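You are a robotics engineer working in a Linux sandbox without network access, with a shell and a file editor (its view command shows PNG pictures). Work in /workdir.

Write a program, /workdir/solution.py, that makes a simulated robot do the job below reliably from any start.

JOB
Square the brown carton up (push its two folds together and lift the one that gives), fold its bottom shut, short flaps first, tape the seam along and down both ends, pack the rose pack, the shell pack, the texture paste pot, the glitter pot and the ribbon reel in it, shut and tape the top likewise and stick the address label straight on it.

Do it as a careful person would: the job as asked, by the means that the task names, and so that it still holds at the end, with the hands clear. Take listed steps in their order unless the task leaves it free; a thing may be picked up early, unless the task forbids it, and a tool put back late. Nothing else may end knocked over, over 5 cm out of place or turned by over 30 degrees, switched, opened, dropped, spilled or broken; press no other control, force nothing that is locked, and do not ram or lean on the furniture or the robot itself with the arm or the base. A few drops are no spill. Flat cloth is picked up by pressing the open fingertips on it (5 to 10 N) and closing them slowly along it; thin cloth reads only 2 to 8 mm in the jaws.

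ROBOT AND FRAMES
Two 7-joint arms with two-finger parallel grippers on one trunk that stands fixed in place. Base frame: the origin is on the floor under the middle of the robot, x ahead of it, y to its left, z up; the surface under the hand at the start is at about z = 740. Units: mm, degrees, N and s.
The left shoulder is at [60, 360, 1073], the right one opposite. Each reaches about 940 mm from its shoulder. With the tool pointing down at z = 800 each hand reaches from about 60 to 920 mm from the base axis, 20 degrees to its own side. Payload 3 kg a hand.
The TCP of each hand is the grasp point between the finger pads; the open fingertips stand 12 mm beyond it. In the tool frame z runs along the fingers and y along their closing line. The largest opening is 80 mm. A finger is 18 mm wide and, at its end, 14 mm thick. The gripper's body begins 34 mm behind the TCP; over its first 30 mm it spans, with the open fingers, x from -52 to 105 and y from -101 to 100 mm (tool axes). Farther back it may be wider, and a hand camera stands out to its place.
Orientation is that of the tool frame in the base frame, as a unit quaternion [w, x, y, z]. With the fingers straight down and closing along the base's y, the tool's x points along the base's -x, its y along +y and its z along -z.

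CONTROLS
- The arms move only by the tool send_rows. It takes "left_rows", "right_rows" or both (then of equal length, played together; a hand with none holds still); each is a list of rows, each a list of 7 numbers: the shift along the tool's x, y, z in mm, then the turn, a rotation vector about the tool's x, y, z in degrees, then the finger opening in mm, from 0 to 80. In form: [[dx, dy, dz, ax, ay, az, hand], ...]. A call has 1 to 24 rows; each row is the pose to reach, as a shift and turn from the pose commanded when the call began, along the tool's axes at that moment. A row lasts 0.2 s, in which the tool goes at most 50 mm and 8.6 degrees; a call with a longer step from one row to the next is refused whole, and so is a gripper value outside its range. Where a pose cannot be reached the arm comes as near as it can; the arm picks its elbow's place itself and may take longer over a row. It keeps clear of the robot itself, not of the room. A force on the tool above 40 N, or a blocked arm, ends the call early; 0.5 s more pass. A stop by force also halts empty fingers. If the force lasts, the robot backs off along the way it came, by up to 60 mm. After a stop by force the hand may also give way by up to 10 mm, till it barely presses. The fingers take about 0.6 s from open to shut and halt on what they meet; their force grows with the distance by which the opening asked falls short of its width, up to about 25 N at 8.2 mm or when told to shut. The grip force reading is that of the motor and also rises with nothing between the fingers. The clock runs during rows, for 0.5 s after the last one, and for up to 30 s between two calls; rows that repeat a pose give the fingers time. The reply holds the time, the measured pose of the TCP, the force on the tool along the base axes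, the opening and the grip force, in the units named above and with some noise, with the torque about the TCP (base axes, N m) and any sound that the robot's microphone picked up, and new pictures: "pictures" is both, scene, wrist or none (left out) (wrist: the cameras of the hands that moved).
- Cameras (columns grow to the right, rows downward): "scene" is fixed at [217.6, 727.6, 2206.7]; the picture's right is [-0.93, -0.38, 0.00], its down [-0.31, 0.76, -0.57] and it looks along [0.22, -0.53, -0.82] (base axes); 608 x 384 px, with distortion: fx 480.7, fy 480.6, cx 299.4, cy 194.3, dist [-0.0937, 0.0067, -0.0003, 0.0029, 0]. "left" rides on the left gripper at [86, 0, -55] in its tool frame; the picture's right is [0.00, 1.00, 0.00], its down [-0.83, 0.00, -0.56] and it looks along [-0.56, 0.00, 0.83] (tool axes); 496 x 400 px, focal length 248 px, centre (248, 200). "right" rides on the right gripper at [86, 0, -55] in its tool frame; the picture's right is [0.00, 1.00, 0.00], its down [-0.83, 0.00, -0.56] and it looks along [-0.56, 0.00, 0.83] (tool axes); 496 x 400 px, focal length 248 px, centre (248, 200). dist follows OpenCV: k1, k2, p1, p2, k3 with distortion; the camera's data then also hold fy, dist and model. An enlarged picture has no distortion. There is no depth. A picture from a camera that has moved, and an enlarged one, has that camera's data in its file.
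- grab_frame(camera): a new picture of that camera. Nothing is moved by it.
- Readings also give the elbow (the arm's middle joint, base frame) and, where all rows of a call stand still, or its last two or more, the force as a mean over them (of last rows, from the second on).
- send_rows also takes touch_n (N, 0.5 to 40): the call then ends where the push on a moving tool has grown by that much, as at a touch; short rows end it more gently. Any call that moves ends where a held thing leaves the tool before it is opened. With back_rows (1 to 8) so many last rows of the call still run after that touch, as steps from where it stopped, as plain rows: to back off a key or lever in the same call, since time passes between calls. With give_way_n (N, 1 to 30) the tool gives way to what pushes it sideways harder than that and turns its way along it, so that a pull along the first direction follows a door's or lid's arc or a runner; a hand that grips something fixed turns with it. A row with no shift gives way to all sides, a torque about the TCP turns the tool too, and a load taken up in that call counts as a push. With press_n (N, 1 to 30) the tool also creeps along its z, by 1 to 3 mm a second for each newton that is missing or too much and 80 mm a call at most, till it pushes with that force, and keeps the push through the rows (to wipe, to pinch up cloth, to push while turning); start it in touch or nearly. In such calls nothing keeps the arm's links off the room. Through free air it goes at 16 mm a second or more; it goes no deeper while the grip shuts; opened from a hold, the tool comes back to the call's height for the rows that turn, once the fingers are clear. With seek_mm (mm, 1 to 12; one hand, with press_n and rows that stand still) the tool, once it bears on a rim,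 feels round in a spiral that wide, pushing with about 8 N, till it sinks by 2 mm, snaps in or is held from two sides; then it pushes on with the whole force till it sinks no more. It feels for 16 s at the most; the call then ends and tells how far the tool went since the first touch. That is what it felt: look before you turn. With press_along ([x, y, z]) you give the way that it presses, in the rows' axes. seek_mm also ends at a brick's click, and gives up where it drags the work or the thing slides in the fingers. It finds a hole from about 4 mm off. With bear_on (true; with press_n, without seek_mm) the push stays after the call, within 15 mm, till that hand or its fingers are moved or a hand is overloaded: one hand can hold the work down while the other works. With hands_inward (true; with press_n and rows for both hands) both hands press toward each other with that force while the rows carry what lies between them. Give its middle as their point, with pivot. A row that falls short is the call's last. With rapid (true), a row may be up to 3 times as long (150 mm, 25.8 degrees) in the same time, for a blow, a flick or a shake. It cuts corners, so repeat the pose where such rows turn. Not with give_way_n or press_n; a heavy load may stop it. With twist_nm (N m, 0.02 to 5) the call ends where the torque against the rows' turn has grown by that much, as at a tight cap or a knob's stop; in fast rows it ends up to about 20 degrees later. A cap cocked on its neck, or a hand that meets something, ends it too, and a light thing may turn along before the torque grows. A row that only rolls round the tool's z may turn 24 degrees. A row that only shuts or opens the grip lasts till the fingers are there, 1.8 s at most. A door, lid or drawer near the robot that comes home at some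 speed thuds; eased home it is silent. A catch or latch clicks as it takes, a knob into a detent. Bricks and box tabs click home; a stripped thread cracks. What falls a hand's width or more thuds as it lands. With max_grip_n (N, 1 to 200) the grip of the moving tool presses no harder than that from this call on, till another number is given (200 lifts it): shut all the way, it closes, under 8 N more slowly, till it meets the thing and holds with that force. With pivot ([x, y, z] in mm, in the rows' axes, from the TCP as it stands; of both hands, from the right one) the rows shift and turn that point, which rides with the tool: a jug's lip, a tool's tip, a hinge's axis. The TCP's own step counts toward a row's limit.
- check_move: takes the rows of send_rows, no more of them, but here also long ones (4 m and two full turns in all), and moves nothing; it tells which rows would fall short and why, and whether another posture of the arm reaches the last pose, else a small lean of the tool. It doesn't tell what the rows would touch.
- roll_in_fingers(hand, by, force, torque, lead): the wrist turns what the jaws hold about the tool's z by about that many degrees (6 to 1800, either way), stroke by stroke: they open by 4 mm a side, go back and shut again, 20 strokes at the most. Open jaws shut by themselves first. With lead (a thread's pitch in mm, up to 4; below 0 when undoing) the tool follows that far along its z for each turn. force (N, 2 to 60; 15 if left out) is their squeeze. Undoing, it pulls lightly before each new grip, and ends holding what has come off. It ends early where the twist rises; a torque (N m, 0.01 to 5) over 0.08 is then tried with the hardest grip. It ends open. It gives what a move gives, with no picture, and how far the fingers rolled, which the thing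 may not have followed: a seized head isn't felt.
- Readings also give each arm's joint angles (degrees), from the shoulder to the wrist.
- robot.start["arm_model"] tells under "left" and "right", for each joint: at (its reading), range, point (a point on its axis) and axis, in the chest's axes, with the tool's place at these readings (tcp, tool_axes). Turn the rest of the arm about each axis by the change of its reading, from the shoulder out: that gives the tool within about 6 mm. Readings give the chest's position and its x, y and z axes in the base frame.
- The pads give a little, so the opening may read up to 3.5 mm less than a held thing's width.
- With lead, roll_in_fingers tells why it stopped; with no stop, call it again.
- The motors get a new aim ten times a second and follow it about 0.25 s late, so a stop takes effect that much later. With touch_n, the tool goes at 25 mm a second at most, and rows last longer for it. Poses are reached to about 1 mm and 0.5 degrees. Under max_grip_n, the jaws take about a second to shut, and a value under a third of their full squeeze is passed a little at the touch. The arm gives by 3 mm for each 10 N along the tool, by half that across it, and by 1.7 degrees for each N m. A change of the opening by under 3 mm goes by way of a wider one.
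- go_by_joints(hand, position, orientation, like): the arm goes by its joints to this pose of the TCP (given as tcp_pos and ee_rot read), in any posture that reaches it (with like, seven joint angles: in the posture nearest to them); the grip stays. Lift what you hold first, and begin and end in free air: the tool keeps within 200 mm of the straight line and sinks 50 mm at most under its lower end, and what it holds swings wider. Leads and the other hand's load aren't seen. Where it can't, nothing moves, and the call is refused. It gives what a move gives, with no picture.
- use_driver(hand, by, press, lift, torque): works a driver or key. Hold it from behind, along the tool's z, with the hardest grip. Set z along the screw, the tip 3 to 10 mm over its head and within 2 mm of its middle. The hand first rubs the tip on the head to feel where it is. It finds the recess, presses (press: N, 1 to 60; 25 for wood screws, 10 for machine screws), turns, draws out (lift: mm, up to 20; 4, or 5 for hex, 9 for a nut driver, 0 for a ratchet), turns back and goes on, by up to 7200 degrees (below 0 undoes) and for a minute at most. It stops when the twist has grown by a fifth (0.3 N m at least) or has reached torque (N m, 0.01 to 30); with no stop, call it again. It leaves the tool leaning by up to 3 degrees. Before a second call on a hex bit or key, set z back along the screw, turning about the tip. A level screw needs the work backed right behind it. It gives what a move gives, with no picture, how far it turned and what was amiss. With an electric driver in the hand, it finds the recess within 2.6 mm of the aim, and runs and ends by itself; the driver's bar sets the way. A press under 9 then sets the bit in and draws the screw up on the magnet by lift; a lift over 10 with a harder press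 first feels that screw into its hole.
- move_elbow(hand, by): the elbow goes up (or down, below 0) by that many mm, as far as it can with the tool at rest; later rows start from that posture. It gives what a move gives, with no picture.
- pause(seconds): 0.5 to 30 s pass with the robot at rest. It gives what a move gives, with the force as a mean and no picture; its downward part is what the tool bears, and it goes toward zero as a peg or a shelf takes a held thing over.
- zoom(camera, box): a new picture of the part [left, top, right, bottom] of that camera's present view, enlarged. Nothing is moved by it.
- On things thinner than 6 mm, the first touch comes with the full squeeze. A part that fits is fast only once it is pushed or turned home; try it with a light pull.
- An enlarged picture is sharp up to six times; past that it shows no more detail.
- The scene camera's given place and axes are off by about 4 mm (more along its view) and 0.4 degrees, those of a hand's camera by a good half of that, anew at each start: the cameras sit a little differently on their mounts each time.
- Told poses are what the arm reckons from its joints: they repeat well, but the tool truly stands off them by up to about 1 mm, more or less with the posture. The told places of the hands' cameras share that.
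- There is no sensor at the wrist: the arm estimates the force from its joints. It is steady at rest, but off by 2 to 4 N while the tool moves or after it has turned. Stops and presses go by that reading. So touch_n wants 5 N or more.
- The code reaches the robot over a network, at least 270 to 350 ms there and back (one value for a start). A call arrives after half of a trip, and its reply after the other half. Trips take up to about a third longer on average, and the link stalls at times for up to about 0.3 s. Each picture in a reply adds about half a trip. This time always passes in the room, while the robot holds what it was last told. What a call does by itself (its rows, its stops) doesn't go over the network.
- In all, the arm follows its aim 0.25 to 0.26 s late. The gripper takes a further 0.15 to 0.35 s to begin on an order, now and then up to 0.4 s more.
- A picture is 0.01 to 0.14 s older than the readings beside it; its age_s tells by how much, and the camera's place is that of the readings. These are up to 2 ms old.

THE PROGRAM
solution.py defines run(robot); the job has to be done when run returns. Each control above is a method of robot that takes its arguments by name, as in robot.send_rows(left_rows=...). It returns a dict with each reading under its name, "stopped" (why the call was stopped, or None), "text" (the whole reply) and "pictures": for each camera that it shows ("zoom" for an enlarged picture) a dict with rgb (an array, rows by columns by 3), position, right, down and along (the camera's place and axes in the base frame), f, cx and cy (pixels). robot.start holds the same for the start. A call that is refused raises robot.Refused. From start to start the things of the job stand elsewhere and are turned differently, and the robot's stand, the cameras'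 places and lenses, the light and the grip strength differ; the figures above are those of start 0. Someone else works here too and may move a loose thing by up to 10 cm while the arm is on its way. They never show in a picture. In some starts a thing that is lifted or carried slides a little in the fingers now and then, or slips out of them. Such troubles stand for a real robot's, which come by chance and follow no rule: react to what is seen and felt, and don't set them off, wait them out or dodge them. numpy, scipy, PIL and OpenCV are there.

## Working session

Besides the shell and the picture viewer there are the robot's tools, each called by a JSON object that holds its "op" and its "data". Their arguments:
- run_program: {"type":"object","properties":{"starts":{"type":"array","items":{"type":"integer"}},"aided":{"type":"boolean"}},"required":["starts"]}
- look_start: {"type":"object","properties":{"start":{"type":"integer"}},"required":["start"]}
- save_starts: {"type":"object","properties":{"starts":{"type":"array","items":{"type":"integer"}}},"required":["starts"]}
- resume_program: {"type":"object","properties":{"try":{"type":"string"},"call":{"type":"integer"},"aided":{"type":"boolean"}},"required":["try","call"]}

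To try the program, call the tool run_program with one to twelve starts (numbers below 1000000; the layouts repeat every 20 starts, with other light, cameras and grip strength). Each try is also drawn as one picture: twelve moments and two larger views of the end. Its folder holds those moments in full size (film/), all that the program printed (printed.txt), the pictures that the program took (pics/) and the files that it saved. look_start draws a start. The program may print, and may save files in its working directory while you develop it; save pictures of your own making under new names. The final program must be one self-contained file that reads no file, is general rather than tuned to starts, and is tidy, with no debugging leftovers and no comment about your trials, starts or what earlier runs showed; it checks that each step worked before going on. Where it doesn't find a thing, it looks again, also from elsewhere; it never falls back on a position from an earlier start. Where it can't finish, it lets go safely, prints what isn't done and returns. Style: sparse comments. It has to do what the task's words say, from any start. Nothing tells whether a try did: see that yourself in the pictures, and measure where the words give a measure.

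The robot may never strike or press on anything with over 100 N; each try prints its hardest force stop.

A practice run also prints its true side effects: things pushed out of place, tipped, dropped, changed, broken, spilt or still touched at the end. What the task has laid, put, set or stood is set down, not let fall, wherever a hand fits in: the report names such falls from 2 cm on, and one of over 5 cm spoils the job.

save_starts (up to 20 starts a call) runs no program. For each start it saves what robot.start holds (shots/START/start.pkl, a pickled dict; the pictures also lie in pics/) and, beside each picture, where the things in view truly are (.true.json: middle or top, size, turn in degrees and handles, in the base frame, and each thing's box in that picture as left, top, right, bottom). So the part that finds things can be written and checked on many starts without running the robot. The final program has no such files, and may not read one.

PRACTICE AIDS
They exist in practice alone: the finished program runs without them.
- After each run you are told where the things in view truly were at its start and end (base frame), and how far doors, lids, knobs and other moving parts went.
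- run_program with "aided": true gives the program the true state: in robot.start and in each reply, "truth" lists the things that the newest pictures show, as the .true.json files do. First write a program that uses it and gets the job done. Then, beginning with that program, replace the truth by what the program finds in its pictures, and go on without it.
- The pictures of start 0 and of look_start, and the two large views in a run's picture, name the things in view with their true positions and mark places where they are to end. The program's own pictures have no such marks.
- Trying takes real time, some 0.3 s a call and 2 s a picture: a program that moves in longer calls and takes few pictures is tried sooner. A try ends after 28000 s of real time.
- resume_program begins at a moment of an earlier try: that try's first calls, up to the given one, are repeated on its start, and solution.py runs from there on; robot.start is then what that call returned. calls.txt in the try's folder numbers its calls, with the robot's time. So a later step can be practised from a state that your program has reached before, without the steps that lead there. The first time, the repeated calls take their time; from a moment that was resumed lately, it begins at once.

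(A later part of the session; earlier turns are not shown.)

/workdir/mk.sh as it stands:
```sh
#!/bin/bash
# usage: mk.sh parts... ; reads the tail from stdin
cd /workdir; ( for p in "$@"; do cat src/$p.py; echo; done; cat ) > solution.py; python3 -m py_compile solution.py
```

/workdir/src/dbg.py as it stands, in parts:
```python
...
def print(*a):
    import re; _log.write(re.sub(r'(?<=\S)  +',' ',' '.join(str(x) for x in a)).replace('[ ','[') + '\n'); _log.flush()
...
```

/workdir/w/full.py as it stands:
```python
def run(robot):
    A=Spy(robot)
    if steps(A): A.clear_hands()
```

View /workdir/w/a.png

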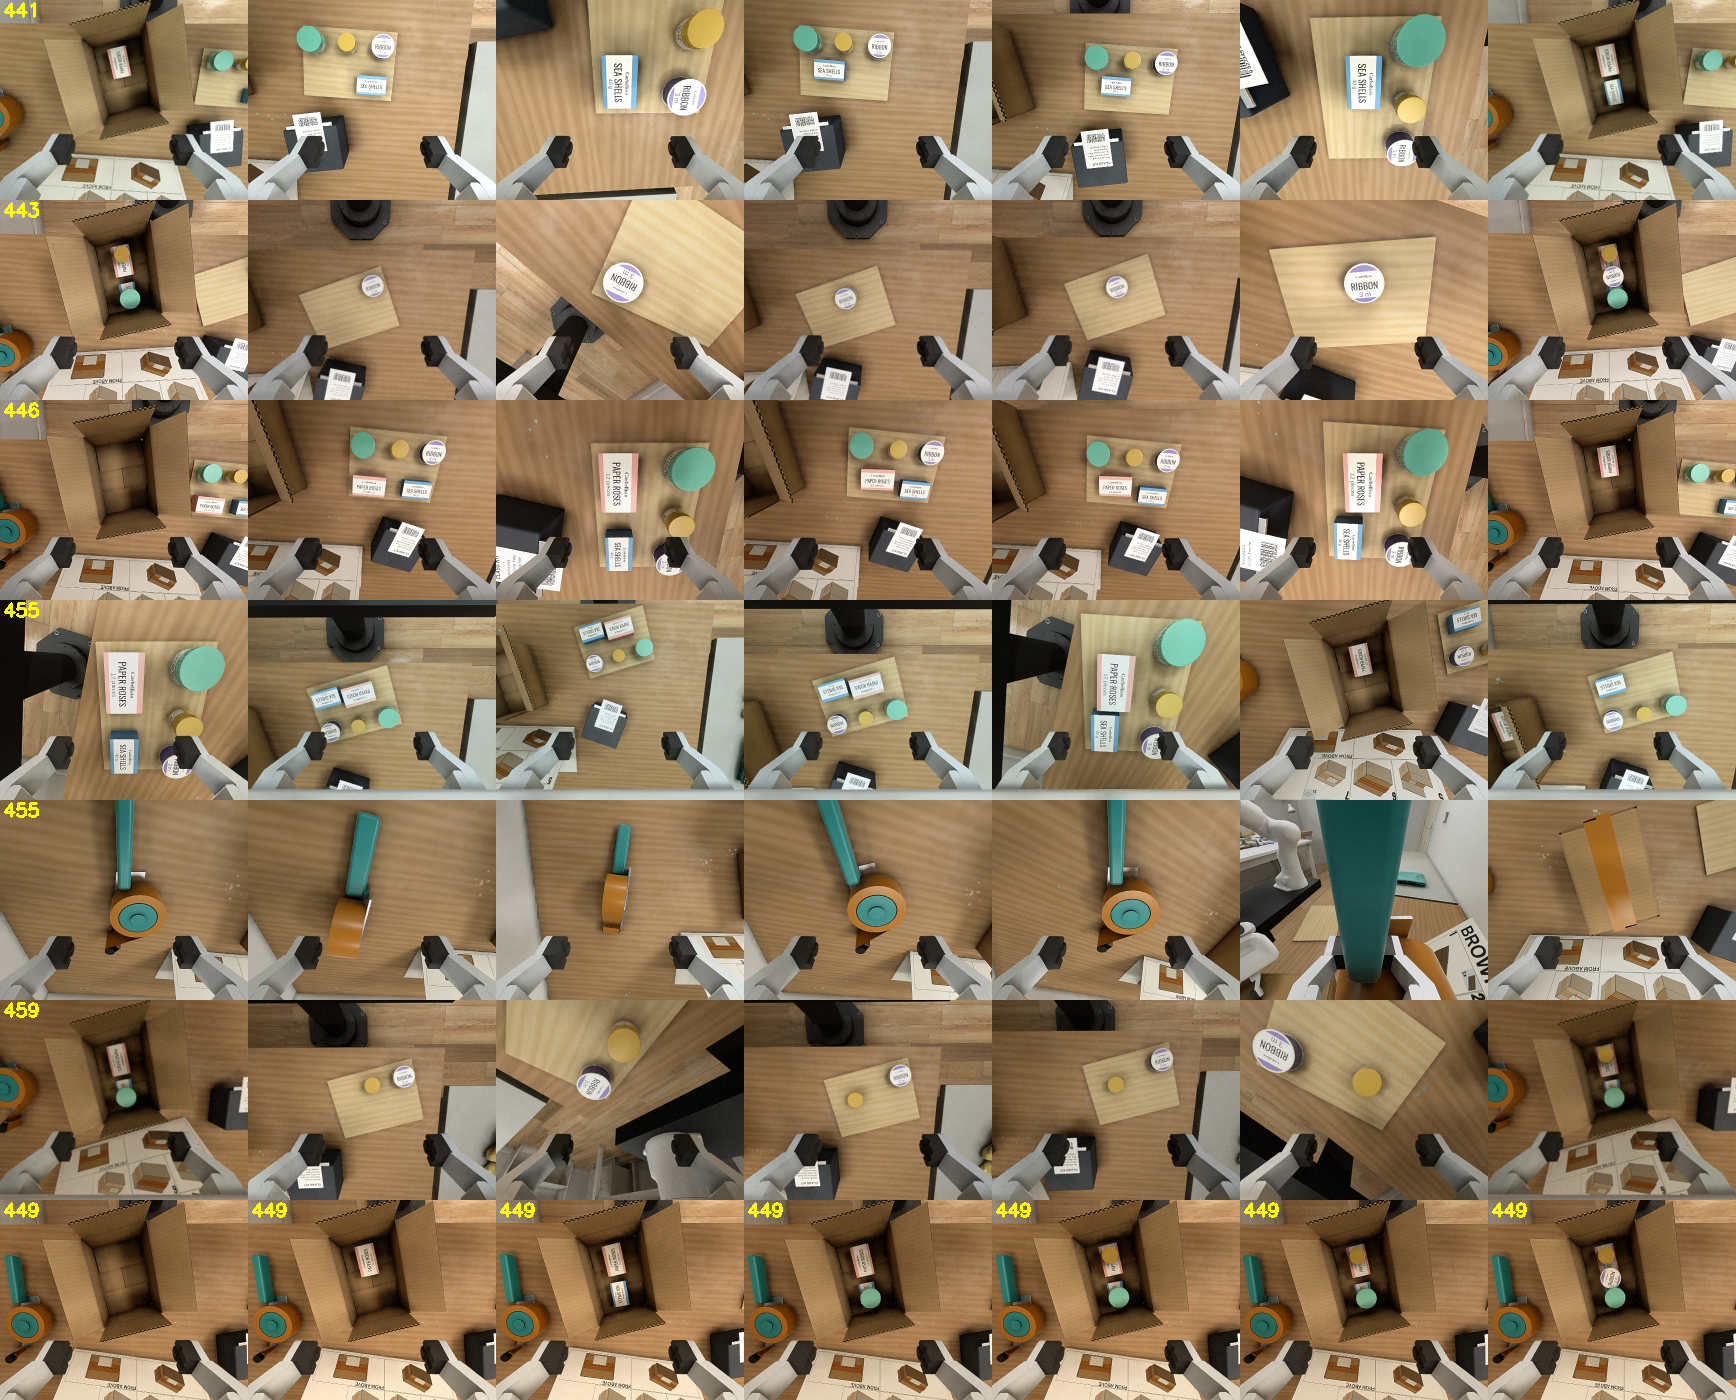

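```bash
cd /workdir && cmp solution.py w/final_g.py && ./mk.sh core kin see job dbg spy < w/full.py
```

```text
(no output)
```

{"op": "run_program", "data": {"starts": [432,435,418,463,466,471,472,475,476,478,479,469], "aided": true}}

```text
start 432: the program ran to its end; ended at 999 s after 412 calls; force stops 0; side effects: rose pack was let fall 2 cm into its place; picture: runs/116_start432/film.png
truly, at the start (base frame, mm): brown carton middle [680.0, -123.0, 742.0], turned -98.0 degrees; rose pack middle [557.0, 225.0, 761.0], turned -104.0 degrees; brown carton inside top [636.0, -117.0, 813.0], turned -98.0 degrees; shell pack middle [528.0, 108.0, 759.0], turned -104.0 degrees; texture paste pot middle [649.0, 222.0, 766.0], turned -104.0 degrees; glitter pot middle [630.0, 144.0, 765.0], turned -104.0 degrees; ribbon reel middle [610.0, 67.0, 759.0], turned -104.0 degrees; address label middle [789.0, 167.0, 815.0], turned -85.0 degrees; brown carton back bottom flap middle [575.0, -250.0, 751.0], turned to 0.0 degrees (shut 90.0, open 0.0); order board middle [586.0, 155.0, 743.0], turned -104.0 degrees; brown carton front bottom flap middle [595.0, -111.0, 742.0], turned to 0.0 degrees (shut 90.0, open 0.0); brown carton left bottom flap middle [603.0, -82.0, 748.0], turned to 0.0 degrees (shut 90.0, open 0.0); brown carton back wall middle [660.0, -262.0, 751.0], turned to 178.0 degrees (shut 90.0, open 0.0); brown carton left wall middle [684.0, -94.0, 748.0], turned to 2.0 degrees (shut 90.0, open 0.0); brown carton back top flap middle [746.0, -274.0, 751.0], turned to 0.0 degrees (shut 90.0, open 0.0); brown carton front top flap middle [766.0, -136.0, 742.0], turned to 0.0 degrees (shut 90.0, open 0.0)
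truly, at the end (base frame, mm): brown carton middle [573.0, -260.0, 792.0], turned -167.0 degrees; address label middle [544.0, -159.0, 845.0], turned -77.0 degrees; brown carton right top flap middle [489.0, -205.0, 839.0], turned to 89.9 degrees (shut 90.0, open 0.0); brown carton front top flap middle [565.0, -226.0, 843.0], turned to 90.2 degrees (shut 90.0, open 0.0)
truly, parts that move: brown carton back bottom flap turns from 90 (shut) to 0 (open) degrees: 0 at the start, -1.5 to 90.3 on the way, 90 at the end; brown carton front bottom flap turns from 90 (shut) to 0 (open) degrees: 0 at the start, -0.9 to 90.3 on the way, 90 at the end; brown carton left bottom flap turns from 90 (shut) to 0 (open) degrees: 0 at the start, 0 to 113.4 on the way, 89.7 at the end; brown carton back wall turns from 90 (shut) to 0 (open) degrees: 178 at the start, 45 to 178 on the way, 92.3 at the end; brown carton left wall turns from 90 (shut) to 0 (open) degrees: 2 at the start, 2 to 135 on the way, 87.7 at the end; brown carton back top flap turns from 90 (shut) to 0 (open) degrees: 0 at the start, -98.4 to 90.3 on the way, 90.2 at the end; brown carton front top flap turns from 90 (shut) to 0 (open) degrees: 0 at the start, -98.3 to 90.3 on the way, 90.2 at the end; brown carton left top flap turns from 90 (shut) to 0 (open) degrees: 0 at the start, -0.6 to 110.4 on the way, 89.9 at the end

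start 435: the program ran to its end; ended at 1057 s after 428 calls; force stops 0; side effects: none; picture: runs/116_start435/film.png
truly, at the start (base frame, mm): rose pack middle [358.0, 129.0, 761.0], turned -74.0 degrees; brown carton inside top [563.0, -240.0, 813.0], turned 174.0 degrees; shell pack middle [392.0, 14.0, 759.0], turned -74.0 degrees; texture paste pot middle [439.0, 173.0, 766.0], turned -74.0 degrees; glitter pot middle [462.0, 97.0, 765.0], turned -74.0 degrees; ribbon reel middle [484.0, 20.0, 759.0], turned -74.0 degrees; address label middle [643.0, 65.0, 815.0], turned -110.0 degrees; brown carton back wall middle [419.0, -270.0, 751.0], turned to 178.0 degrees (shut 90.0, open 0.0); brown carton left wall middle [588.0, -288.0, 748.0], turned to 2.0 degrees (shut 90.0, open 0.0); brown carton back top flap middle [410.0, -355.0, 751.0], turned to 0.0 degrees (shut 90.0, open 0.0); brown carton back bottom flap middle [429.0, -184.0, 751.0], turned to 0.0 degrees (shut 90.0, open 0.0); brown carton front top flap middle [549.0, -371.0, 742.0], turned to 0.0 degrees (shut 90.0, open 0.0); brown carton front bottom flap middle [568.0, -199.0, 742.0], turned to 0.0 degrees (shut 90.0, open 0.0); brown carton left top flap middle [579.0, -370.0, 748.0], turned to 0.0 degrees (shut 90.0, open 0.0); brown carton left bottom flap middle [597.0, -206.0, 748.0], turned to 0.0 degrees (shut 90.0, open 0.0); brown carton right bottom flap middle [398.0, -184.0, 744.0], turned to -0.0 degrees (shut 90.0, open 0.0)
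truly, at the end (base frame, mm): brown carton middle [558.0, -316.0, 792.0], turned -167.0 degrees; address label middle [531.0, -216.0, 845.0], turned -77.0 degrees; teal tape gun middle [503.0, -635.0, 769.0], turned 6.0 degrees; brown carton right top flap middle [475.0, -259.0, 839.0], turned to 89.9 degrees (shut 90.0, open 0.0); brown carton front top flap middle [550.0, -281.0, 843.0], turned to 90.2 degrees (shut 90.0, open 0.0); brown carton right wall middle [440.0, -268.0, 792.0], turned to 87.9 degrees (shut 90.0, open 0.0); brown carton back top flap middle [530.0, -211.0, 843.0], turned to 90.2 degrees (shut 90.0, open 0.0); brown carton left top flap middle [605.0, -233.0, 839.0], turned to 89.9 degrees (shut 90.0, open 0.0)
truly, parts that move: brown carton back wall turns from 90 (shut) to 0 (open) degrees: 178 at the start, 45 to 178 on the way, 92.1 at the end; brown carton left wall turns from 90 (shut) to 0 (open) degrees: 2 at the start, 2 to 135 on the way, 87.9 at the end; brown carton back top flap turns from 90 (shut) to 0 (open) degrees: 0 at the start, -97 to 90.3 on the way, 90.2 at the end; brown carton back bottom flap turns from 90 (shut) to 0 (open) degrees: 0 at the start, -2.2 to 90.3 on the way, 90 at the end; brown carton front top flap turns from 90 (shut) to 0 (open) degrees: 0 at the start, -98.3 to 90.3 on the way, 90.2 at the end; brown carton front bottom flap turns from 90 (shut) to 0 (open) degrees: 0 at the start, -1 to 90.3 on the way, 90 at the end; brown carton left top flap turns from 90 (shut) to 0 (open) degrees: 0 at the start, -1.4 to 110.4 on the way, 89.9 at the end; brown carton left bottom flap turns from 90 (shut) to 0 (open) degrees: 0 at the start, 0 to 114.5 on the way, 89.7 at the end

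start 418: the program ran to its end; ended at 1124 s after 467 calls; force stops 0; side effects: rose pack was let fall 3 cm into its place; shell pack was let fall 3 cm into its place; picture: runs/116_start418/film.png
truly, at the start (base frame, mm): brown carton middle [730.0, -287.0, 742.0], turned -120.0 degrees; rose pack middle [643.0, 4.0, 761.0], turned 88.0 degrees; brown carton inside top [691.0, -265.0, 813.0], turned -120.0 degrees; shell pack middle [648.0, 124.0, 759.0], turned 88.0 degrees; texture paste pot middle [553.0, -13.0, 766.0], turned 88.0 degrees; glitter pot middle [556.0, 67.0, 765.0], turned 88.0 degrees; ribbon reel middle [559.0, 147.0, 759.0], turned 88.0 degrees; address label middle [756.0, -3.0, 815.0], turned -62.0 degrees; order board middle [601.0, 66.0, 743.0], turned 88.0 degrees; brown carton back bottom flap middle [586.0, -366.0, 751.0], turned to 0.0 degrees (shut 90.0, open 0.0); brown carton right bottom flap middle [574.0, -394.0, 744.0], turned to -0.0 degrees (shut 90.0, open 0.0); brown carton back wall middle [661.0, -409.0, 751.0], turned to 178.0 degrees (shut 90.0, open 0.0); brown carton right wall middle [646.0, -435.0, 744.0], turned to 2.0 degrees (shut 90.0, open 0.0); label feeder middle [790.0, 15.0, 777.0], turned -62.0 degrees; brown carton front bottom flap middle [655.0, -244.0, 742.0], turned to 0.0 degrees (shut 90.0, open 0.0); brown carton left bottom flap middle [673.0, -220.0, 748.0], turned to 0.0 degrees (shut 90.0, open 0.0)
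truly, at the end (base frame, mm): brown carton middle [619.0, -337.0, 792.0], turned -170.0 degrees; address label middle [595.0, -233.0, 845.0], turned -82.0 degrees; brown carton right top flap middle [538.0, -276.0, 839.0], turned to 89.8 degrees (shut 90.0, open 0.0); brown carton front top flap middle [613.0, -302.0, 843.0], turned to 90.2 degrees (shut 90.0, open 0.0); brown carton right wall middle [503.0, -283.0, 792.0], turned to 87.4 degrees (shut 90.0, open 0.0); brown carton back top flap middle [595.0, -231.0, 843.0], turned to 90.2 degrees (shut 90.0, open 0.0)
truly, parts that move: brown carton back bottom flap turns from 90 (shut) to 0 (open) degrees: 0 at the start, -1.5 to 90.3 on the way, 90 at the end; brown carton right bottom flap turns from 90 (shut) to 0 (open) degrees: -0 at the start, -0 to 113.4 on the way, 89.7 at the end; brown carton back wall turns from 90 (shut) to 0 (open) degrees: 178 at the start, 45 to 178 on the way, 92.6 at the end; brown carton right wall turns from 90 (shut) to 0 (open) degrees: 2 at the start, 2 to 135 on the way, 87.4 at the end; brown carton front bottom flap turns from 90 (shut) to 0 (open) degrees: 0 at the start, -1 to 90.3 on the way, 90 at the end; brown carton left bottom flap turns from 90 (shut) to 0 (open) degrees: 0 at the start, 0 to 113.4 on the way, 89.7 at the end; brown carton back top flap turns from 90 (shut) to 0 (open) degrees: 0 at the start, -96.9 to 90.3 on the way, 90.2 at the end; brown carton left wall turns from 90 (shut) to 0 (open) degrees: 2 at the start, 2 to 135 on the way, 87.4 at the end

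start 463: the program ran to its end; ended at 1162 s after 479 calls; force stops 0; side effects: none; picture: runs/116_start463/film.png
truly, at the start (base frame, mm): rose pack middle [668.0, -13.0, 761.0], turned 109.0 degrees; brown carton inside top [577.0, -294.0, 813.0], turned -95.0 degrees; shell pack middle [629.0, 100.0, 759.0], turned 109.0 degrees; texture paste pot middle [590.0, -62.0, 766.0], turned 109.0 degrees; glitter pot middle [564.0, 14.0, 765.0], turned 109.0 degrees; ribbon reel middle [537.0, 90.0, 759.0], turned 109.0 degrees; address label middle [778.0, 10.0, 815.0], turned -103.0 degrees; brown carton left bottom flap middle [542.0, -261.0, 748.0], turned to 0.0 degrees (shut 90.0, open 0.0); brown carton front bottom flap middle [536.0, -290.0, 742.0], turned to 0.0 degrees (shut 90.0, open 0.0); brown carton back bottom flap middle [524.0, -430.0, 751.0], turned to 0.0 degrees (shut 90.0, open 0.0); brown carton right bottom flap middle [525.0, -460.0, 744.0], turned to -0.0 degrees (shut 90.0, open 0.0); brown carton left wall middle [624.0, -268.0, 748.0], turned to 2.0 degrees (shut 90.0, open 0.0); brown carton back wall middle [610.0, -437.0, 751.0], turned to 178.0 degrees (shut 90.0, open 0.0); brown carton right wall middle [607.0, -467.0, 744.0], turned to 2.0 degrees (shut 90.0, open 0.0); brown carton left top flap middle [707.0, -275.0, 748.0], turned to 0.0 degrees (shut 90.0, open 0.0); brown carton front top flap middle [708.0, -305.0, 742.0], turned to 0.0 degrees (shut 90.0, open 0.0)
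truly, at the end (base frame, mm): brown carton middle [563.0, -384.0, 792.0], turned -165.0 degrees; address label middle [540.0, -286.0, 845.0], turned -75.0 degrees; brown carton right top flap middle [478.0, -331.0, 839.0], turned to 89.8 degrees (shut 90.0, open 0.0); brown carton front top flap middle [554.0, -350.0, 843.0], turned to 90.2 degrees (shut 90.0, open 0.0); brown carton right wall middle [444.0, -341.0, 792.0], turned to 87.7 degrees (shut 90.0, open 0.0); brown carton back top flap middle [531.0, -281.0, 843.0], turned to 90.2 degrees (shut 90.0, open 0.0); brown carton back wall middle [522.0, -247.0, 792.0], turned to 92.3 degrees (shut 90.0, open 0.0)
truly, parts that move: brown carton left bottom flap turns from 90 (shut) to 0 (open) degrees: 0 at the start, 0 to 112.4 on the way, 89.7 at the end; brown carton front bottom flap turns from 90 (shut) to 0 (open) degrees: 0 at the start, -0.4 to 90.3 on the way, 90 at the end; brown carton back bottom flap turns from 90 (shut) to 0 (open) degrees: 0 at the start, -1.5 to 90.3 on the way, 90 at the end; brown carton right bottom flap turns from 90 (shut) to 0 (open) degrees: -0 at the start, -0 to 113.2 on the way, 89.7 at the end; brown carton left wall turns from 90 (shut) to 0 (open) degrees: 2 at the start, 2 to 135 on the way, 87.7 at the end; brown carton back wall turns from 90 (shut) to 0 (open) degrees: 178 at the start, 45 to 178 on the way, 92.3 at the end; brown carton right wall turns from 90 (shut) to 0 (open) degrees: 2 at the start, 2 to 135 on the way, 87.7 at the end; brown carton left top flap turns from 90 (shut) to 0 (open) degrees: 0 at the start, 0 to 110.4 on the way, 89.8 at the end

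start 466: the program ran to its end; ended at 1066 s after 423 calls; force stops 0; side effects: rose pack was let fall 3 cm into its place; shell pack was let fall 3 cm into its place; picture: runs/116_start466/film.png
truly, at the start (base frame, mm): brown carton middle [639.0, -241.0, 742.0], turned -60.0 degrees; rose pack middle [685.0, -34.0, 761.0], turned 85.0 degrees; brown carton inside top [600.0, -263.0, 813.0], turned -60.0 degrees; shell pack middle [696.0, 86.0, 759.0], turned 85.0 degrees; texture paste pot middle [594.0, -46.0, 766.0], turned 85.0 degrees; glitter pot middle [601.0, 34.0, 765.0], turned 85.0 degrees; ribbon reel middle [608.0, 113.0, 759.0], turned 85.0 degrees; address label middle [813.0, 58.0, 815.0], turned -110.0 degrees; brown carton left bottom flap middle [552.0, -256.0, 748.0], turned to 0.0 degrees (shut 90.0, open 0.0); brown carton front bottom flap middle [563.0, -284.0, 742.0], turned to 0.0 degrees (shut 90.0, open 0.0); order board middle [646.0, 30.0, 743.0], turned 85.0 degrees; brown carton back bottom flap middle [633.0, -405.0, 751.0], turned to 0.0 degrees (shut 90.0, open 0.0); brown carton left wall middle [624.0, -215.0, 748.0], turned to 2.0 degrees (shut 90.0, open 0.0); brown carton right bottom flap middle [651.0, -430.0, 744.0], turned to -0.0 degrees (shut 90.0, open 0.0); brown carton back wall middle [708.0, -363.0, 751.0], turned to 178.0 degrees (shut 90.0, open 0.0); brown carton left top flap middle [695.0, -174.0, 748.0], turned to 0.0 degrees (shut 90.0, open 0.0)
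truly, at the end (base frame, mm): brown carton middle [614.0, -361.0, 792.0], turned -168.0 degrees; address label middle [586.0, -257.0, 845.0], turned -80.0 degrees; brown carton right top flap middle [532.0, -303.0, 839.0], turned to 89.9 degrees (shut 90.0, open 0.0); brown carton front top flap middle [606.0, -326.0, 843.0], turned to 90.2 degrees (shut 90.0, open 0.0); brown carton right wall middle [497.0, -311.0, 792.0], turned to 87.8 degrees (shut 90.0, open 0.0); brown carton back top flap middle [587.0, -256.0, 843.0], turned to 90.2 degrees (shut 90.0, open 0.0)
truly, parts that move: brown carton left bottom flap turns from 90 (shut) to 0 (open) degrees: 0 at the start, 0 to 112.3 on the way, 89.7 at the end; brown carton front bottom flap turns from 90 (shut) to 0 (open) degrees: 0 at the start, -1 to 90.3 on the way, 90 at the end; brown carton back bottom flap turns from 90 (shut) to 0 (open) degrees: 0 at the start, -1.5 to 90.3 on the way, 90 at the end; brown carton left wall turns from 90 (shut) to 0 (open) degrees: 2 at the start, 2 to 135 on the way, 87.8 at the end; brown carton right bottom flap turns from 90 (shut) to 0 (open) degrees: -0 at the start, -0 to 113.2 on the way, 89.7 at the end; brown carton back wall turns from 90 (shut) to 0 (open) degrees: 178 at the start, 45 to 178 on the way, 92.2 at the end; brown carton left top flap turns from 90 (shut) to 0 (open) degrees: 0 at the start, -0.6 to 110.4 on the way, 89.8 at the end; brown carton back top flap turns from 90 (shut) to 0 (open) degrees: 0 at the start, -96.7 to 90.3 on the way, 90.2 at the end

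start 471: the program ran to its end; ended at 1040 s after 411 calls; force stops 0; side effects: shell pack was let fall 2 cm into its place; picture: runs/116_start471/film.png
truly, at the start (base frame, mm): brown carton middle [618.0, -166.0, 742.0], turned -103.0 degrees; rose pack middle [527.0, 222.0, 761.0], turned -92.0 degrees; brown carton inside top [574.0, -156.0, 813.0], turned -103.0 degrees; shell pack middle [524.0, 103.0, 759.0], turned -92.0 degrees; texture paste pot middle [618.0, 240.0, 766.0], turned -92.0 degrees; glitter pot middle [615.0, 160.0, 765.0], turned -92.0 degrees; ribbon reel middle [613.0, 80.0, 759.0], turned -92.0 degrees; address label middle [773.0, 106.0, 815.0], turned -65.0 degrees; brown carton back bottom flap middle [503.0, -283.0, 751.0], turned to 0.0 degrees (shut 90.0, open 0.0); brown carton front bottom flap middle [533.0, -147.0, 742.0], turned to 0.0 degrees (shut 90.0, open 0.0); brown carton left bottom flap middle [544.0, -118.0, 748.0], turned to 0.0 degrees (shut 90.0, open 0.0); brown carton back wall middle [587.0, -302.0, 751.0], turned to 178.0 degrees (shut 90.0, open 0.0); brown carton left wall middle [624.0, -136.0, 748.0], turned to 2.0 degrees (shut 90.0, open 0.0); order board middle [570.0, 161.0, 743.0], turned -92.0 degrees; brown carton back top flap middle [671.0, -321.0, 751.0], turned to 0.0 degrees (shut 90.0, open 0.0); brown carton front top flap middle [702.0, -185.0, 742.0], turned to 0.0 degrees (shut 90.0, open 0.0)
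truly, at the end (base frame, mm): brown carton middle [569.0, -262.0, 792.0], turned -166.0 degrees; address label middle [541.0, -158.0, 845.0], turned -75.0 degrees; brown carton right top flap middle [485.0, -207.0, 839.0], turned to 89.8 degrees (shut 90.0, open 0.0); brown carton front top flap middle [561.0, -227.0, 843.0], turned to 90.2 degrees (shut 90.0, open 0.0); brown carton right wall middle [451.0, -217.0, 792.0], turned to 88.0 degrees (shut 90.0, open 0.0)
truly, parts that move: brown carton back bottom flap turns from 90 (shut) to 0 (open) degrees: 0 at the start, -1.6 to 90.3 on the way, 90 at the end; brown carton front bottom flap turns from 90 (shut) to 0 (open) degrees: 0 at the start, -0.3 to 90.3 on the way, 90 at the end; brown carton left bottom flap turns from 90 (shut) to 0 (open) degrees: 0 at the start, 0 to 111.8 on the way, 89.7 at the end; brown carton back wall turns from 90 (shut) to 0 (open) degrees: 178 at the start, 45 to 178 on the way, 92 at the end; brown carton left wall turns from 90 (shut) to 0 (open) degrees: 2 at the start, 2 to 135 on the way, 88 at the end; brown carton back top flap turns from 90 (shut) to 0 (open) degrees: 0 at the start, -97.3 to 90.3 on the way, 90.2 at the end; brown carton front top flap turns from 90 (shut) to 0 (open) degrees: 0 at the start, -97.3 to 90.3 on the way, 90.2 at the end; brown carton left top flap turns from 90 (shut) to 0 (open) degrees: 0 at the start, -0.5 to 110.5 on the way, 89.8 at the end

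start 472: the program ran to its end; ended at 1035 s after 417 calls; force stops 0; side effects: none; picture: runs/116_start472/film.png
truly, at the start (base frame, mm): brown carton middle [680.0, -123.0, 742.0], turned -98.0 degrees; rose pack middle [557.0, 225.0, 761.0], turned -104.0 degrees; brown carton inside top [636.0, -117.0, 813.0], turned -98.0 degrees; shell pack middle [528.0, 108.0, 759.0], turned -104.0 degrees; texture paste pot middle [649.0, 222.0, 766.0], turned -104.0 degrees; glitter pot middle [630.0, 144.0, 765.0], turned -104.0 degrees; ribbon reel middle [610.0, 67.0, 759.0], turned -104.0 degrees; address label middle [789.0, 167.0, 815.0], turned -85.0 degrees; brown carton back bottom flap middle [575.0, -250.0, 751.0], turned to 0.0 degrees (shut 90.0, open 0.0); brown carton right bottom flap middle [574.0, -280.0, 744.0], turned to -0.0 degrees (shut 90.0, open 0.0); order board middle [586.0, 155.0, 743.0], turned -104.0 degrees; brown carton back wall middle [660.0, -262.0, 751.0], turned to 178.0 degrees (shut 90.0, open 0.0); brown carton right wall middle [656.0, -292.0, 744.0], turned to 2.0 degrees (shut 90.0, open 0.0); brown carton front bottom flap middle [595.0, -111.0, 742.0], turned to 0.0 degrees (shut 90.0, open 0.0); brown carton left bottom flap middle [603.0, -82.0, 748.0], turned to 0.0 degrees (shut 90.0, open 0.0); brown carton back top flap middle [746.0, -274.0, 751.0], turned to 0.0 degrees (shut 90.0, open 0.0)
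truly, at the end (base frame, mm): brown carton middle [575.0, -256.0, 792.0], turned -167.0 degrees; address label middle [547.0, -155.0, 845.0], turned -77.0 degrees; brown carton right top flap middle [492.0, -200.0, 839.0], turned to 89.9 degrees (shut 90.0, open 0.0); brown carton front top flap middle [567.0, -221.0, 843.0], turned to 90.2 degrees (shut 90.0, open 0.0)
truly, parts that move: brown carton back bottom flap turns from 90 (shut) to 0 (open) degrees: 0 at the start, -1.8 to 90.3 on the way, 90 at the end; brown carton right bottom flap turns from 90 (shut) to 0 (open) degrees: -0 at the start, -0 to 113.8 on the way, 89.7 at the end; brown carton back wall turns from 90 (shut) to 0 (open) degrees: 178 at the start, 45 to 178 on the way, 92 at the end; brown carton right wall turns from 90 (shut) to 0 (open) degrees: 2 at the start, 2 to 135 on the way, 88 at the end; brown carton front bottom flap turns from 90 (shut) to 0 (open) degrees: 0 at the start, -0.3 to 90.3 on the way, 90 at the end; brown carton left bottom flap turns from 90 (shut) to 0 (open) degrees: 0 at the start, 0 to 113.7 on the way, 89.7 at the end; brown carton back top flap turns from 90 (shut) to 0 (open) degrees: 0 at the start, -97.6 to 90.3 on the way, 90.2 at the end; brown carton left wall turns from 90 (shut) to 0 (open) degrees: 2 at the start, 2 to 135 on the way, 88 at the end

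start 475: the program ran to its end; ended at 1053 s after 431 calls; force stops 0; side effects: shell pack was let fall 2 cm into its place; picture: runs/116_start475/film.png
truly, at the start (base frame, mm): rose pack middle [358.0, 129.0, 761.0], turned -74.0 degrees; brown carton inside top [563.0, -240.0, 813.0], turned 174.0 degrees; shell pack middle [392.0, 14.0, 759.0], turned -74.0 degrees; texture paste pot middle [439.0, 174.0, 766.0], turned -74.0 degrees; glitter pot middle [461.0, 97.0, 765.0], turned -74.0 degrees; ribbon reel middle [484.0, 20.0, 759.0], turned -74.0 degrees; address label middle [643.0, 65.0, 815.0], turned -110.0 degrees; brown carton back wall middle [419.0, -269.0, 751.0], turned to 178.0 degrees (shut 90.0, open 0.0); brown carton back bottom flap middle [429.0, -184.0, 751.0], turned to 0.0 degrees (shut 90.0, open 0.0); brown carton right bottom flap middle [398.0, -184.0, 744.0], turned to -0.0 degrees (shut 90.0, open 0.0); brown carton back top flap middle [410.0, -355.0, 751.0], turned to 0.0 degrees (shut 90.0, open 0.0); brown carton front bottom flap middle [568.0, -199.0, 742.0], turned to 0.0 degrees (shut 90.0, open 0.0); brown carton left wall middle [588.0, -288.0, 748.0], turned to 2.0 degrees (shut 90.0, open 0.0); brown carton left bottom flap middle [597.0, -206.0, 748.0], turned to 0.0 degrees (shut 90.0, open 0.0); brown carton front top flap middle [549.0, -370.0, 742.0], turned to 0.0 degrees (shut 90.0, open 0.0); brown carton left top flap middle [579.0, -370.0, 748.0], turned to 0.0 degrees (shut 90.0, open 0.0)
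truly, at the end (base frame, mm): brown carton middle [518.0, -178.0, 792.0], turned 14.0 degrees; address label middle [530.0, -214.0, 845.0], turned -76.0 degrees; brown carton left top flap middle [473.0, -261.0, 839.0], turned to 89.9 degrees (shut 90.0, open 0.0); teal tape gun middle [506.0, -637.0, 769.0], turned 6.0 degrees; brown carton back top flap middle [549.0, -281.0, 843.0], turned to 90.0 degrees (shut 90.0, open 0.0); brown carton left wall middle [439.0, -271.0, 792.0], turned to 87.8 degrees (shut 90.0, open 0.0); brown carton back wall middle [557.0, -316.0, 792.0], turned to 92.2 degrees (shut 90.0, open 0.0); brown carton front top flap middle [526.0, -212.0, 843.0], turned to 90.2 degrees (shut 90.0, open 0.0); brown carton right top flap middle [602.0, -232.0, 839.0], turned to 89.9 degrees (shut 90.0, open 0.0)
truly, parts that move: brown carton back wall turns from 90 (shut) to 0 (open) degrees: 178 at the start, 45 to 178 on the way, 92.2 at the end; brown carton back bottom flap turns from 90 (shut) to 0 (open) degrees: 0 at the start, -0.1 to 90.3 on the way, 90 at the end; brown carton right bottom flap turns from 90 (shut) to 0 (open) degrees: -0 at the start, -0 to 113.1 on the way, 89.7 at the end; brown carton back top flap turns from 90 (shut) to 0 (open) degrees: 0 at the start, -98.5 to 90.3 on the way, 90 at the end; brown carton front bottom flap turns from 90 (shut) to 0 (open) degrees: 0 at the start, -1.5 to 90.3 on the way, 90 at the end; brown carton left wall turns from 90 (shut) to 0 (open) degrees: 2 at the start, 2 to 135 on the way, 87.8 at the end; brown carton left bottom flap turns from 90 (shut) to 0 (open) degrees: 0 at the start, 0 to 113.6 on the way, 89.7 at the end; brown carton front top flap turns from 90 (shut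) to 0 (open) degrees: 0 at the start, -97.1 to 90.3 on the way, 90.2 at the end

start 476: the program ran to its end; ended at 1043 s after 419 calls; force stops 0; side effects: shell pack was let fall 2 cm into its place; picture: runs/116_start476/film.png
truly, at the start (base frame, mm): brown carton middle [557.0, -235.0, 742.0], turned -17.0 degrees; rose pack middle [544.0, 139.0, 761.0], turned 66.0 degrees; brown carton inside top [544.0, -277.0, 813.0], turned -17.0 degrees; shell pack middle [594.0, 248.0, 759.0], turned 66.0 degrees; texture paste pot middle [454.0, 158.0, 766.0], turned 66.0 degrees; glitter pot middle [487.0, 231.0, 765.0], turned 66.0 degrees; ribbon reel middle [520.0, 304.0, 759.0], turned 66.0 degrees; address label middle [714.0, 90.0, 815.0], turned -82.0 degrees; brown carton left wall middle [528.0, -226.0, 748.0], turned to 2.0 degrees (shut 90.0, open 0.0); label feeder middle [751.0, 96.0, 777.0], turned -82.0 degrees; brown carton left bottom flap middle [504.0, -305.0, 748.0], turned to 0.0 degrees (shut 90.0, open 0.0); order board middle [528.0, 212.0, 743.0], turned 66.0 degrees; brown carton front bottom flap middle [532.0, -317.0, 742.0], turned to 0.0 degrees (shut 90.0, open 0.0); brown carton left top flap middle [551.0, -147.0, 748.0], turned to 0.0 degrees (shut 90.0, open 0.0); brown carton back wall middle [691.0, -275.0, 751.0], turned to 178.0 degrees (shut 90.0, open 0.0); brown carton front top flap middle [581.0, -152.0, 742.0], turned to 0.0 degrees (shut 90.0, open 0.0)
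truly, at the end (base frame, mm): brown carton middle [563.0, -258.0, 792.0], turned -167.0 degrees; address label middle [535.0, -160.0, 845.0], turned -76.0 degrees; order board middle [528.0, 212.0, 743.0], turned 66.0 degrees; brown carton right top flap middle [479.0, -203.0, 839.0], turned to 89.9 degrees (shut 90.0, open 0.0); brown carton front top flap middle [555.0, -224.0, 843.0], turned to 90.2 degrees (shut 90.0, open 0.0); brown carton right wall middle [444.0, -213.0, 792.0], turned to 87.3 degrees (shut 90.0, open 0.0)
truly, parts that move: brown carton left wall turns from 90 (shut) to 0 (open) degrees: 2 at the start, 2 to 135 on the way, 87.3 at the end; brown carton left bottom flap turns from 90 (shut) to 0 (open) degrees: 0 at the start, 0 to 113.4 on the way, 89.7 at the end; brown carton front bottom flap turns from 90 (shut) to 0 (open) degrees: 0 at the start, -0.9 to 90.3 on the way, 90 at the end; brown carton left top flap turns from 90 (shut) to 0 (open) degrees: 0 at the start, -1.1 to 110.5 on the way, 89.9 at the end; brown carton back wall turns from 90 (shut) to 0 (open) degrees: 178 at the start, 45 to 178 on the way, 92.7 at the end; brown carton front top flap turns from 90 (shut) to 0 (open) degrees: 0 at the start, -97.6 to 90.3 on the way, 90.2 at the end; brown carton back top flap turns from 90 (shut) to 0 (open) degrees: 0 at the start, -97 to 90.3 on the way, 90.3 at the end; brown carton back bottom flap turns from 90 (shut) to 0 (open) degrees: 0 at the start, -1.5 to 90.3 on the way, 90 at the end

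start 478: the program ran to its end; ended at 1105 s after 434 calls; force stops 0; side effects: rose pack was let fall 2 cm into its place; shell pack was let fall 3 cm into its place; picture: runs/116_start478/film.png
truly, at the start (base frame, mm): brown carton middle [730.0, -287.0, 742.0], turned -120.0 degrees; rose pack middle [643.0, 4.0, 761.0], turned 88.0 degrees; brown carton inside top [691.0, -265.0, 813.0], turned -120.0 degrees; shell pack middle [648.0, 124.0, 759.0], turned 88.0 degrees; texture paste pot middle [553.0, -13.0, 766.0], turned 88.0 degrees; glitter pot middle [556.0, 67.0, 765.0], turned 88.0 degrees; ribbon reel middle [559.0, 147.0, 759.0], turned 88.0 degrees; address label middle [756.0, -3.0, 815.0], turned -62.0 degrees; brown carton back bottom flap middle [586.0, -366.0, 751.0], turned to 0.0 degrees (shut 90.0, open 0.0); brown carton right bottom flap middle [574.0, -394.0, 744.0], turned to -0.0 degrees (shut 90.0, open 0.0); brown carton front bottom flap middle [655.0, -244.0, 742.0], turned to 0.0 degrees (shut 90.0, open 0.0); order board middle [601.0, 66.0, 743.0], turned 88.0 degrees; brown carton back wall middle [661.0, -409.0, 751.0], turned to 178.0 degrees (shut 90.0, open 0.0); brown carton left bottom flap middle [673.0, -220.0, 748.0], turned to 0.0 degrees (shut 90.0, open 0.0); brown carton right wall middle [646.0, -435.0, 744.0], turned to 2.0 degrees (shut 90.0, open 0.0); brown carton left wall middle [745.0, -261.0, 748.0], turned to 2.0 degrees (shut 90.0, open 0.0)
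truly, at the end (base frame, mm): brown carton middle [622.0, -337.0, 792.0], turned -169.0 degrees; address label middle [600.0, -231.0, 845.0], turned -78.0 degrees; brown carton right top flap middle [540.0, -279.0, 839.0], turned to 89.8 degrees (shut 90.0, open 0.0); brown carton front top flap middle [615.0, -302.0, 843.0], turned to 90.2 degrees (shut 90.0, open 0.0); brown carton right wall middle [506.0, -287.0, 792.0], turned to 87.7 degrees (shut 90.0, open 0.0); brown carton back top flap middle [596.0, -232.0, 843.0], turned to 90.2 degrees (shut 90.0, open 0.0)
truly, parts that move: brown carton back bottom flap turns from 90 (shut) to 0 (open) degrees: 0 at the start, -1.5 to 90.3 on the way, 90 at the end; brown carton right bottom flap turns from 90 (shut) to 0 (open) degrees: -0 at the start, -0 to 114.1 on the way, 89.7 at the end; brown carton front bottom flap turns from 90 (shut) to 0 (open) degrees: 0 at the start, -0.6 to 90.3 on the way, 90 at the end; brown carton back wall turns from 90 (shut) to 0 (open) degrees: 178 at the start, 45 to 178 on the way, 92.3 at the end; brown carton left bottom flap turns from 90 (shut) to 0 (open) degrees: 0 at the start, 0 to 112.2 on the way, 89.7 at the end; brown carton right wall turns from 90 (shut) to 0 (open) degrees: 2 at the start, 2 to 135 on the way, 87.7 at the end; brown carton left wall turns from 90 (shut) to 0 (open) degrees: 2 at the start, 2 to 135 on the way, 87.7 at the end; brown carton back top flap turns from 90 (shut) to 0 (open) degrees: 0 at the start, -97.3 to 90.3 on the way, 90.2 at the end

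start 479: the program ran to its end; ended at 1045 s after 410 calls; force stops 0; side effects: rose pack was let fall 3 cm into its place; picture: runs/116_start479/film.png
truly, at the start (base frame, mm): brown carton middle [503.0, -135.0, 742.0], turned -112.0 degrees; rose pack middle [496.0, 225.0, 761.0], turned 105.0 degrees; brown carton inside top [462.0, -118.0, 813.0], turned -112.0 degrees; shell pack middle [465.0, 341.0, 759.0], turned 105.0 degrees; texture paste pot middle [414.0, 183.0, 766.0], turned 105.0 degrees; glitter pot middle [393.0, 260.0, 765.0], turned 105.0 degrees; ribbon reel middle [373.0, 338.0, 759.0], turned 105.0 degrees; address label middle [597.0, 108.0, 815.0], turned -88.0 degrees; carton leaflet middle [833.0, -197.0, 873.0], turned -73.0 degrees; order board middle [437.0, 272.0, 743.0], turned 105.0 degrees; brown carton left top flap middle [591.0, -138.0, 748.0], turned to 0.0 degrees (shut 90.0, open 0.0); brown carton front top flap middle [583.0, -168.0, 742.0], turned to 0.0 degrees (shut 90.0, open 0.0); brown carton back top flap middle [529.0, -297.0, 751.0], turned to 0.0 degrees (shut 90.0, open 0.0); brown carton right top flap middle [514.0, -323.0, 744.0], turned to -0.0 degrees (shut 90.0, open 0.0); brown carton left wall middle [514.0, -107.0, 748.0], turned to 2.0 degrees (shut 90.0, open 0.0); label feeder middle [635.0, 110.0, 777.0], turned -88.0 degrees
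truly, at the end (base frame, mm): brown carton middle [566.0, -292.0, 792.0], turned -165.0 degrees; address label middle [533.0, -193.0, 845.0], turned -74.0 degrees; teal tape gun middle [551.0, -563.0, 769.0], turned 15.0 degrees; brown carton right top flap middle [480.0, -239.0, 839.0], turned to 89.8 degrees (shut 90.0, open 0.0); brown carton front top flap middle [557.0, -257.0, 843.0], turned to 90.2 degrees (shut 90.0, open 0.0); brown carton right wall middle [446.0, -250.0, 792.0], turned to 87.7 degrees (shut 90.0, open 0.0); brown carton back top flap middle [532.0, -189.0, 843.0], turned to 90.2 degrees (shut 90.0, open 0.0)
truly, parts that move: brown carton left top flap turns from 90 (shut) to 0 (open) degrees: 0 at the start, -1.2 to 110.4 on the way, 89.8 at the end; brown carton front top flap turns from 90 (shut) to 0 (open) degrees: 0 at the start, -97.9 to 90.3 on the way, 90.2 at the end; brown carton back top flap turns from 90 (shut) to 0 (open) degrees: 0 at the start, -97.8 to 90.3 on the way, 90.2 at the end; brown carton right top flap turns from 90 (shut) to 0 (open) degrees: -0 at the start, -0 to 109.2 on the way, 89.8 at the end; brown carton left wall turns from 90 (shut) to 0 (open) degrees: 2 at the start, 2 to 135 on the way, 87.7 at the end; brown carton back wall turns from 90 (shut) to 0 (open) degrees: 178 at the start, 45 to 178 on the way, 92.3 at the end; brown carton right wall turns from 90 (shut) to 0 (open) degrees: 2 at the start, 2 to 135 on the way, 87.7 at the end; brown carton back bottom flap turns from 90 (shut) to 0 (open) degrees: 0 at the start, -1.5 to 90.3 on the way, 90 at the end

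start 469: the program ran to its end; ended at 1024 s after 408 calls; force stops 0; side effects: shell pack was let fall 2 cm into its place; picture: runs/116_start469/film.png
truly, at the start (base frame, mm): brown carton middle [554.0, -154.0, 742.0], turned -59.0 degrees; rose pack middle [529.0, 378.0, 761.0], turned -93.0 degrees; brown carton inside top [516.0, -176.0, 813.0], turned -59.0 degrees; shell pack middle [522.0, 258.0, 759.0], turned -93.0 degrees; texture paste pot middle [620.0, 393.0, 766.0], turned -93.0 degrees; glitter pot middle [616.0, 313.0, 765.0], turned -93.0 degrees; ribbon reel middle [611.0, 234.0, 759.0], turned -93.0 degrees; address label middle [735.0, 169.0, 815.0], turned -79.0 degrees; brown carton left bottom flap middle [468.0, -170.0, 748.0], turned to 0.0 degrees (shut 90.0, open 0.0); brown carton front bottom flap middle [480.0, -197.0, 742.0], turned to 0.0 degrees (shut 90.0, open 0.0); brown carton left wall middle [539.0, -128.0, 748.0], turned to 2.0 degrees (shut 90.0, open 0.0); brown carton back bottom flap middle [551.0, -318.0, 751.0], turned to 0.0 degrees (shut 90.0, open 0.0); brown carton back wall middle [626.0, -274.0, 751.0], turned to 178.0 degrees (shut 90.0, open 0.0); brown carton left top flap middle [610.0, -86.0, 748.0], turned to 0.0 degrees (shut 90.0, open 0.0); order board middle [571.0, 316.0, 743.0], turned -93.0 degrees; brown carton front top flap middle [629.0, -110.0, 742.0], turned to 0.0 degrees (shut 90.0, open 0.0)
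truly, at the end (base frame, mm): brown carton middle [556.0, -263.0, 792.0], turned -165.0 degrees; address label middle [532.0, -164.0, 845.0], turned -76.0 degrees; order board middle [571.0, 316.0, 743.0], turned -93.0 degrees; brown carton right top flap middle [471.0, -210.0, 839.0], turned to 90.0 degrees (shut 90.0, open 0.0); brown carton front top flap middle [547.0, -229.0, 843.0], turned to 90.2 degrees (shut 90.0, open 0.0); teal tape gun middle [639.0, -483.0, 769.0], turned 1.0 degrees; brown carton right wall middle [437.0, -220.0, 792.0], turned to 87.5 degrees (shut 90.0, open 0.0)
truly, parts that move: brown carton left bottom flap turns from 90 (shut) to 0 (open) degrees: 0 at the start, 0 to 113.1 on the way, 89.7 at the end; brown carton front bottom flap turns from 90 (shut) to 0 (open) degrees: 0 at the start, -0.6 to 90.3 on the way, 90 at the end; brown carton left wall turns from 90 (shut) to 0 (open) degrees: 2 at the start, 2 to 135 on the way, 87.5 at the end; brown carton back bottom flap turns from 90 (shut) to 0 (open) degrees: 0 at the start, -1.7 to 90.3 on the way, 90 at the end; brown carton back wall turns from 90 (shut) to 0 (open) degrees: 178 at the start, 45 to 178 on the way, 92.5 at the end; brown carton left top flap turns from 90 (shut) to 0 (open) degrees: 0 at the start, -0.7 to 110.5 on the way, 90 at the end; brown carton front top flap turns from 90 (shut) to 0 (open) degrees: 0 at the start, -97.4 to 90.3 on the way, 90.2 at the end; brown carton back top flap turns from 90 (shut) to 0 (open) degrees: 0 at the start, -97 to 90.3 on the way, 90.3 at the end
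```

```bash
cd /workdir && cp w/final_g.py solution.py; grep -H "FAILED\|note:" runs/116*/log.txt | cut -c1-150; grep -c "== label" runs/116*/log.txt | tr '\n' ' '; for r in 114_start440 115_start450 115_start459; do cmp solution.py runs/$r/solution.py && echo same $r; done; grep -n "truth\|open(\|pickle\|np.load\|imwrite\|print(" solution.py; python3 - <<'E'
import ast,re
s=open('/workdir/solution.py').read(); t=ast.parse(s)
names=[n.name for n in ast.walk(t) if isinstance(n,(ast.FunctionDef,ast.ClassDef))]
for n in t.body:
    if isinstance(n,ast.Assign):
        names+=[x.id for tt in n.targets for x in ast.walk(tt) if isinstance(x,ast.Name)]
    if isinstance(n,(ast.Import,ast.ImportFrom)): names+=[a.asname or a.name for a in n.names]
print('unused:',[n for n in names if len(re.findall(r'\b%s\b'%n,s))<2], 'longest line',max(map(len,s.split('\n'))))
E
```

```text
runs/116_start418/log.txt:   note: stopped in row 16 (right hand): the held thing left the tool; the commanded pose is now the measured one
runs/116_start418/log.txt:   note: stopped in row 14 (right hand): the held thing left the tool; the commanded pose is now the measured one
runs/116_start463/log.txt:   note: stopped in row 7 (right hand): the held thing left the tool; the commanded pose is now the measured one
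runs/116_start463/log.txt:   note: stopped in row 1 (right hand): the held thing left the tool; the commanded pose is now the measured one
runs/116_start466/log.txt:   note: left hand out of reach, approached as far as the arm can: row 2 (row 2: the arm is stretched; short by 11.0 mm and 
runs/116_start418/log.txt:1 runs/116_start432/log.txt:1 runs/116_start435/log.txt:1 runs/116_start463/log.txt:1 runs/116_start466/log.txt:1 runs/116_start469/log.txt:1 runs/116_start471/log.txt:1 runs/116_start472/log.txt:1 runs/116_start475/log.txt:1 runs/116_start476/log.txt:1 runs/116_start478/log.txt:1 runs/116_start479/log.txt:1 same 114_start440
same 115_start450
same 115_start459
1505:            print('Stopped: %s. Not done: %s.' % (why, ', '.join(name for name, *_ in steps[k:])))
unused: ['run'] longest line 143
```

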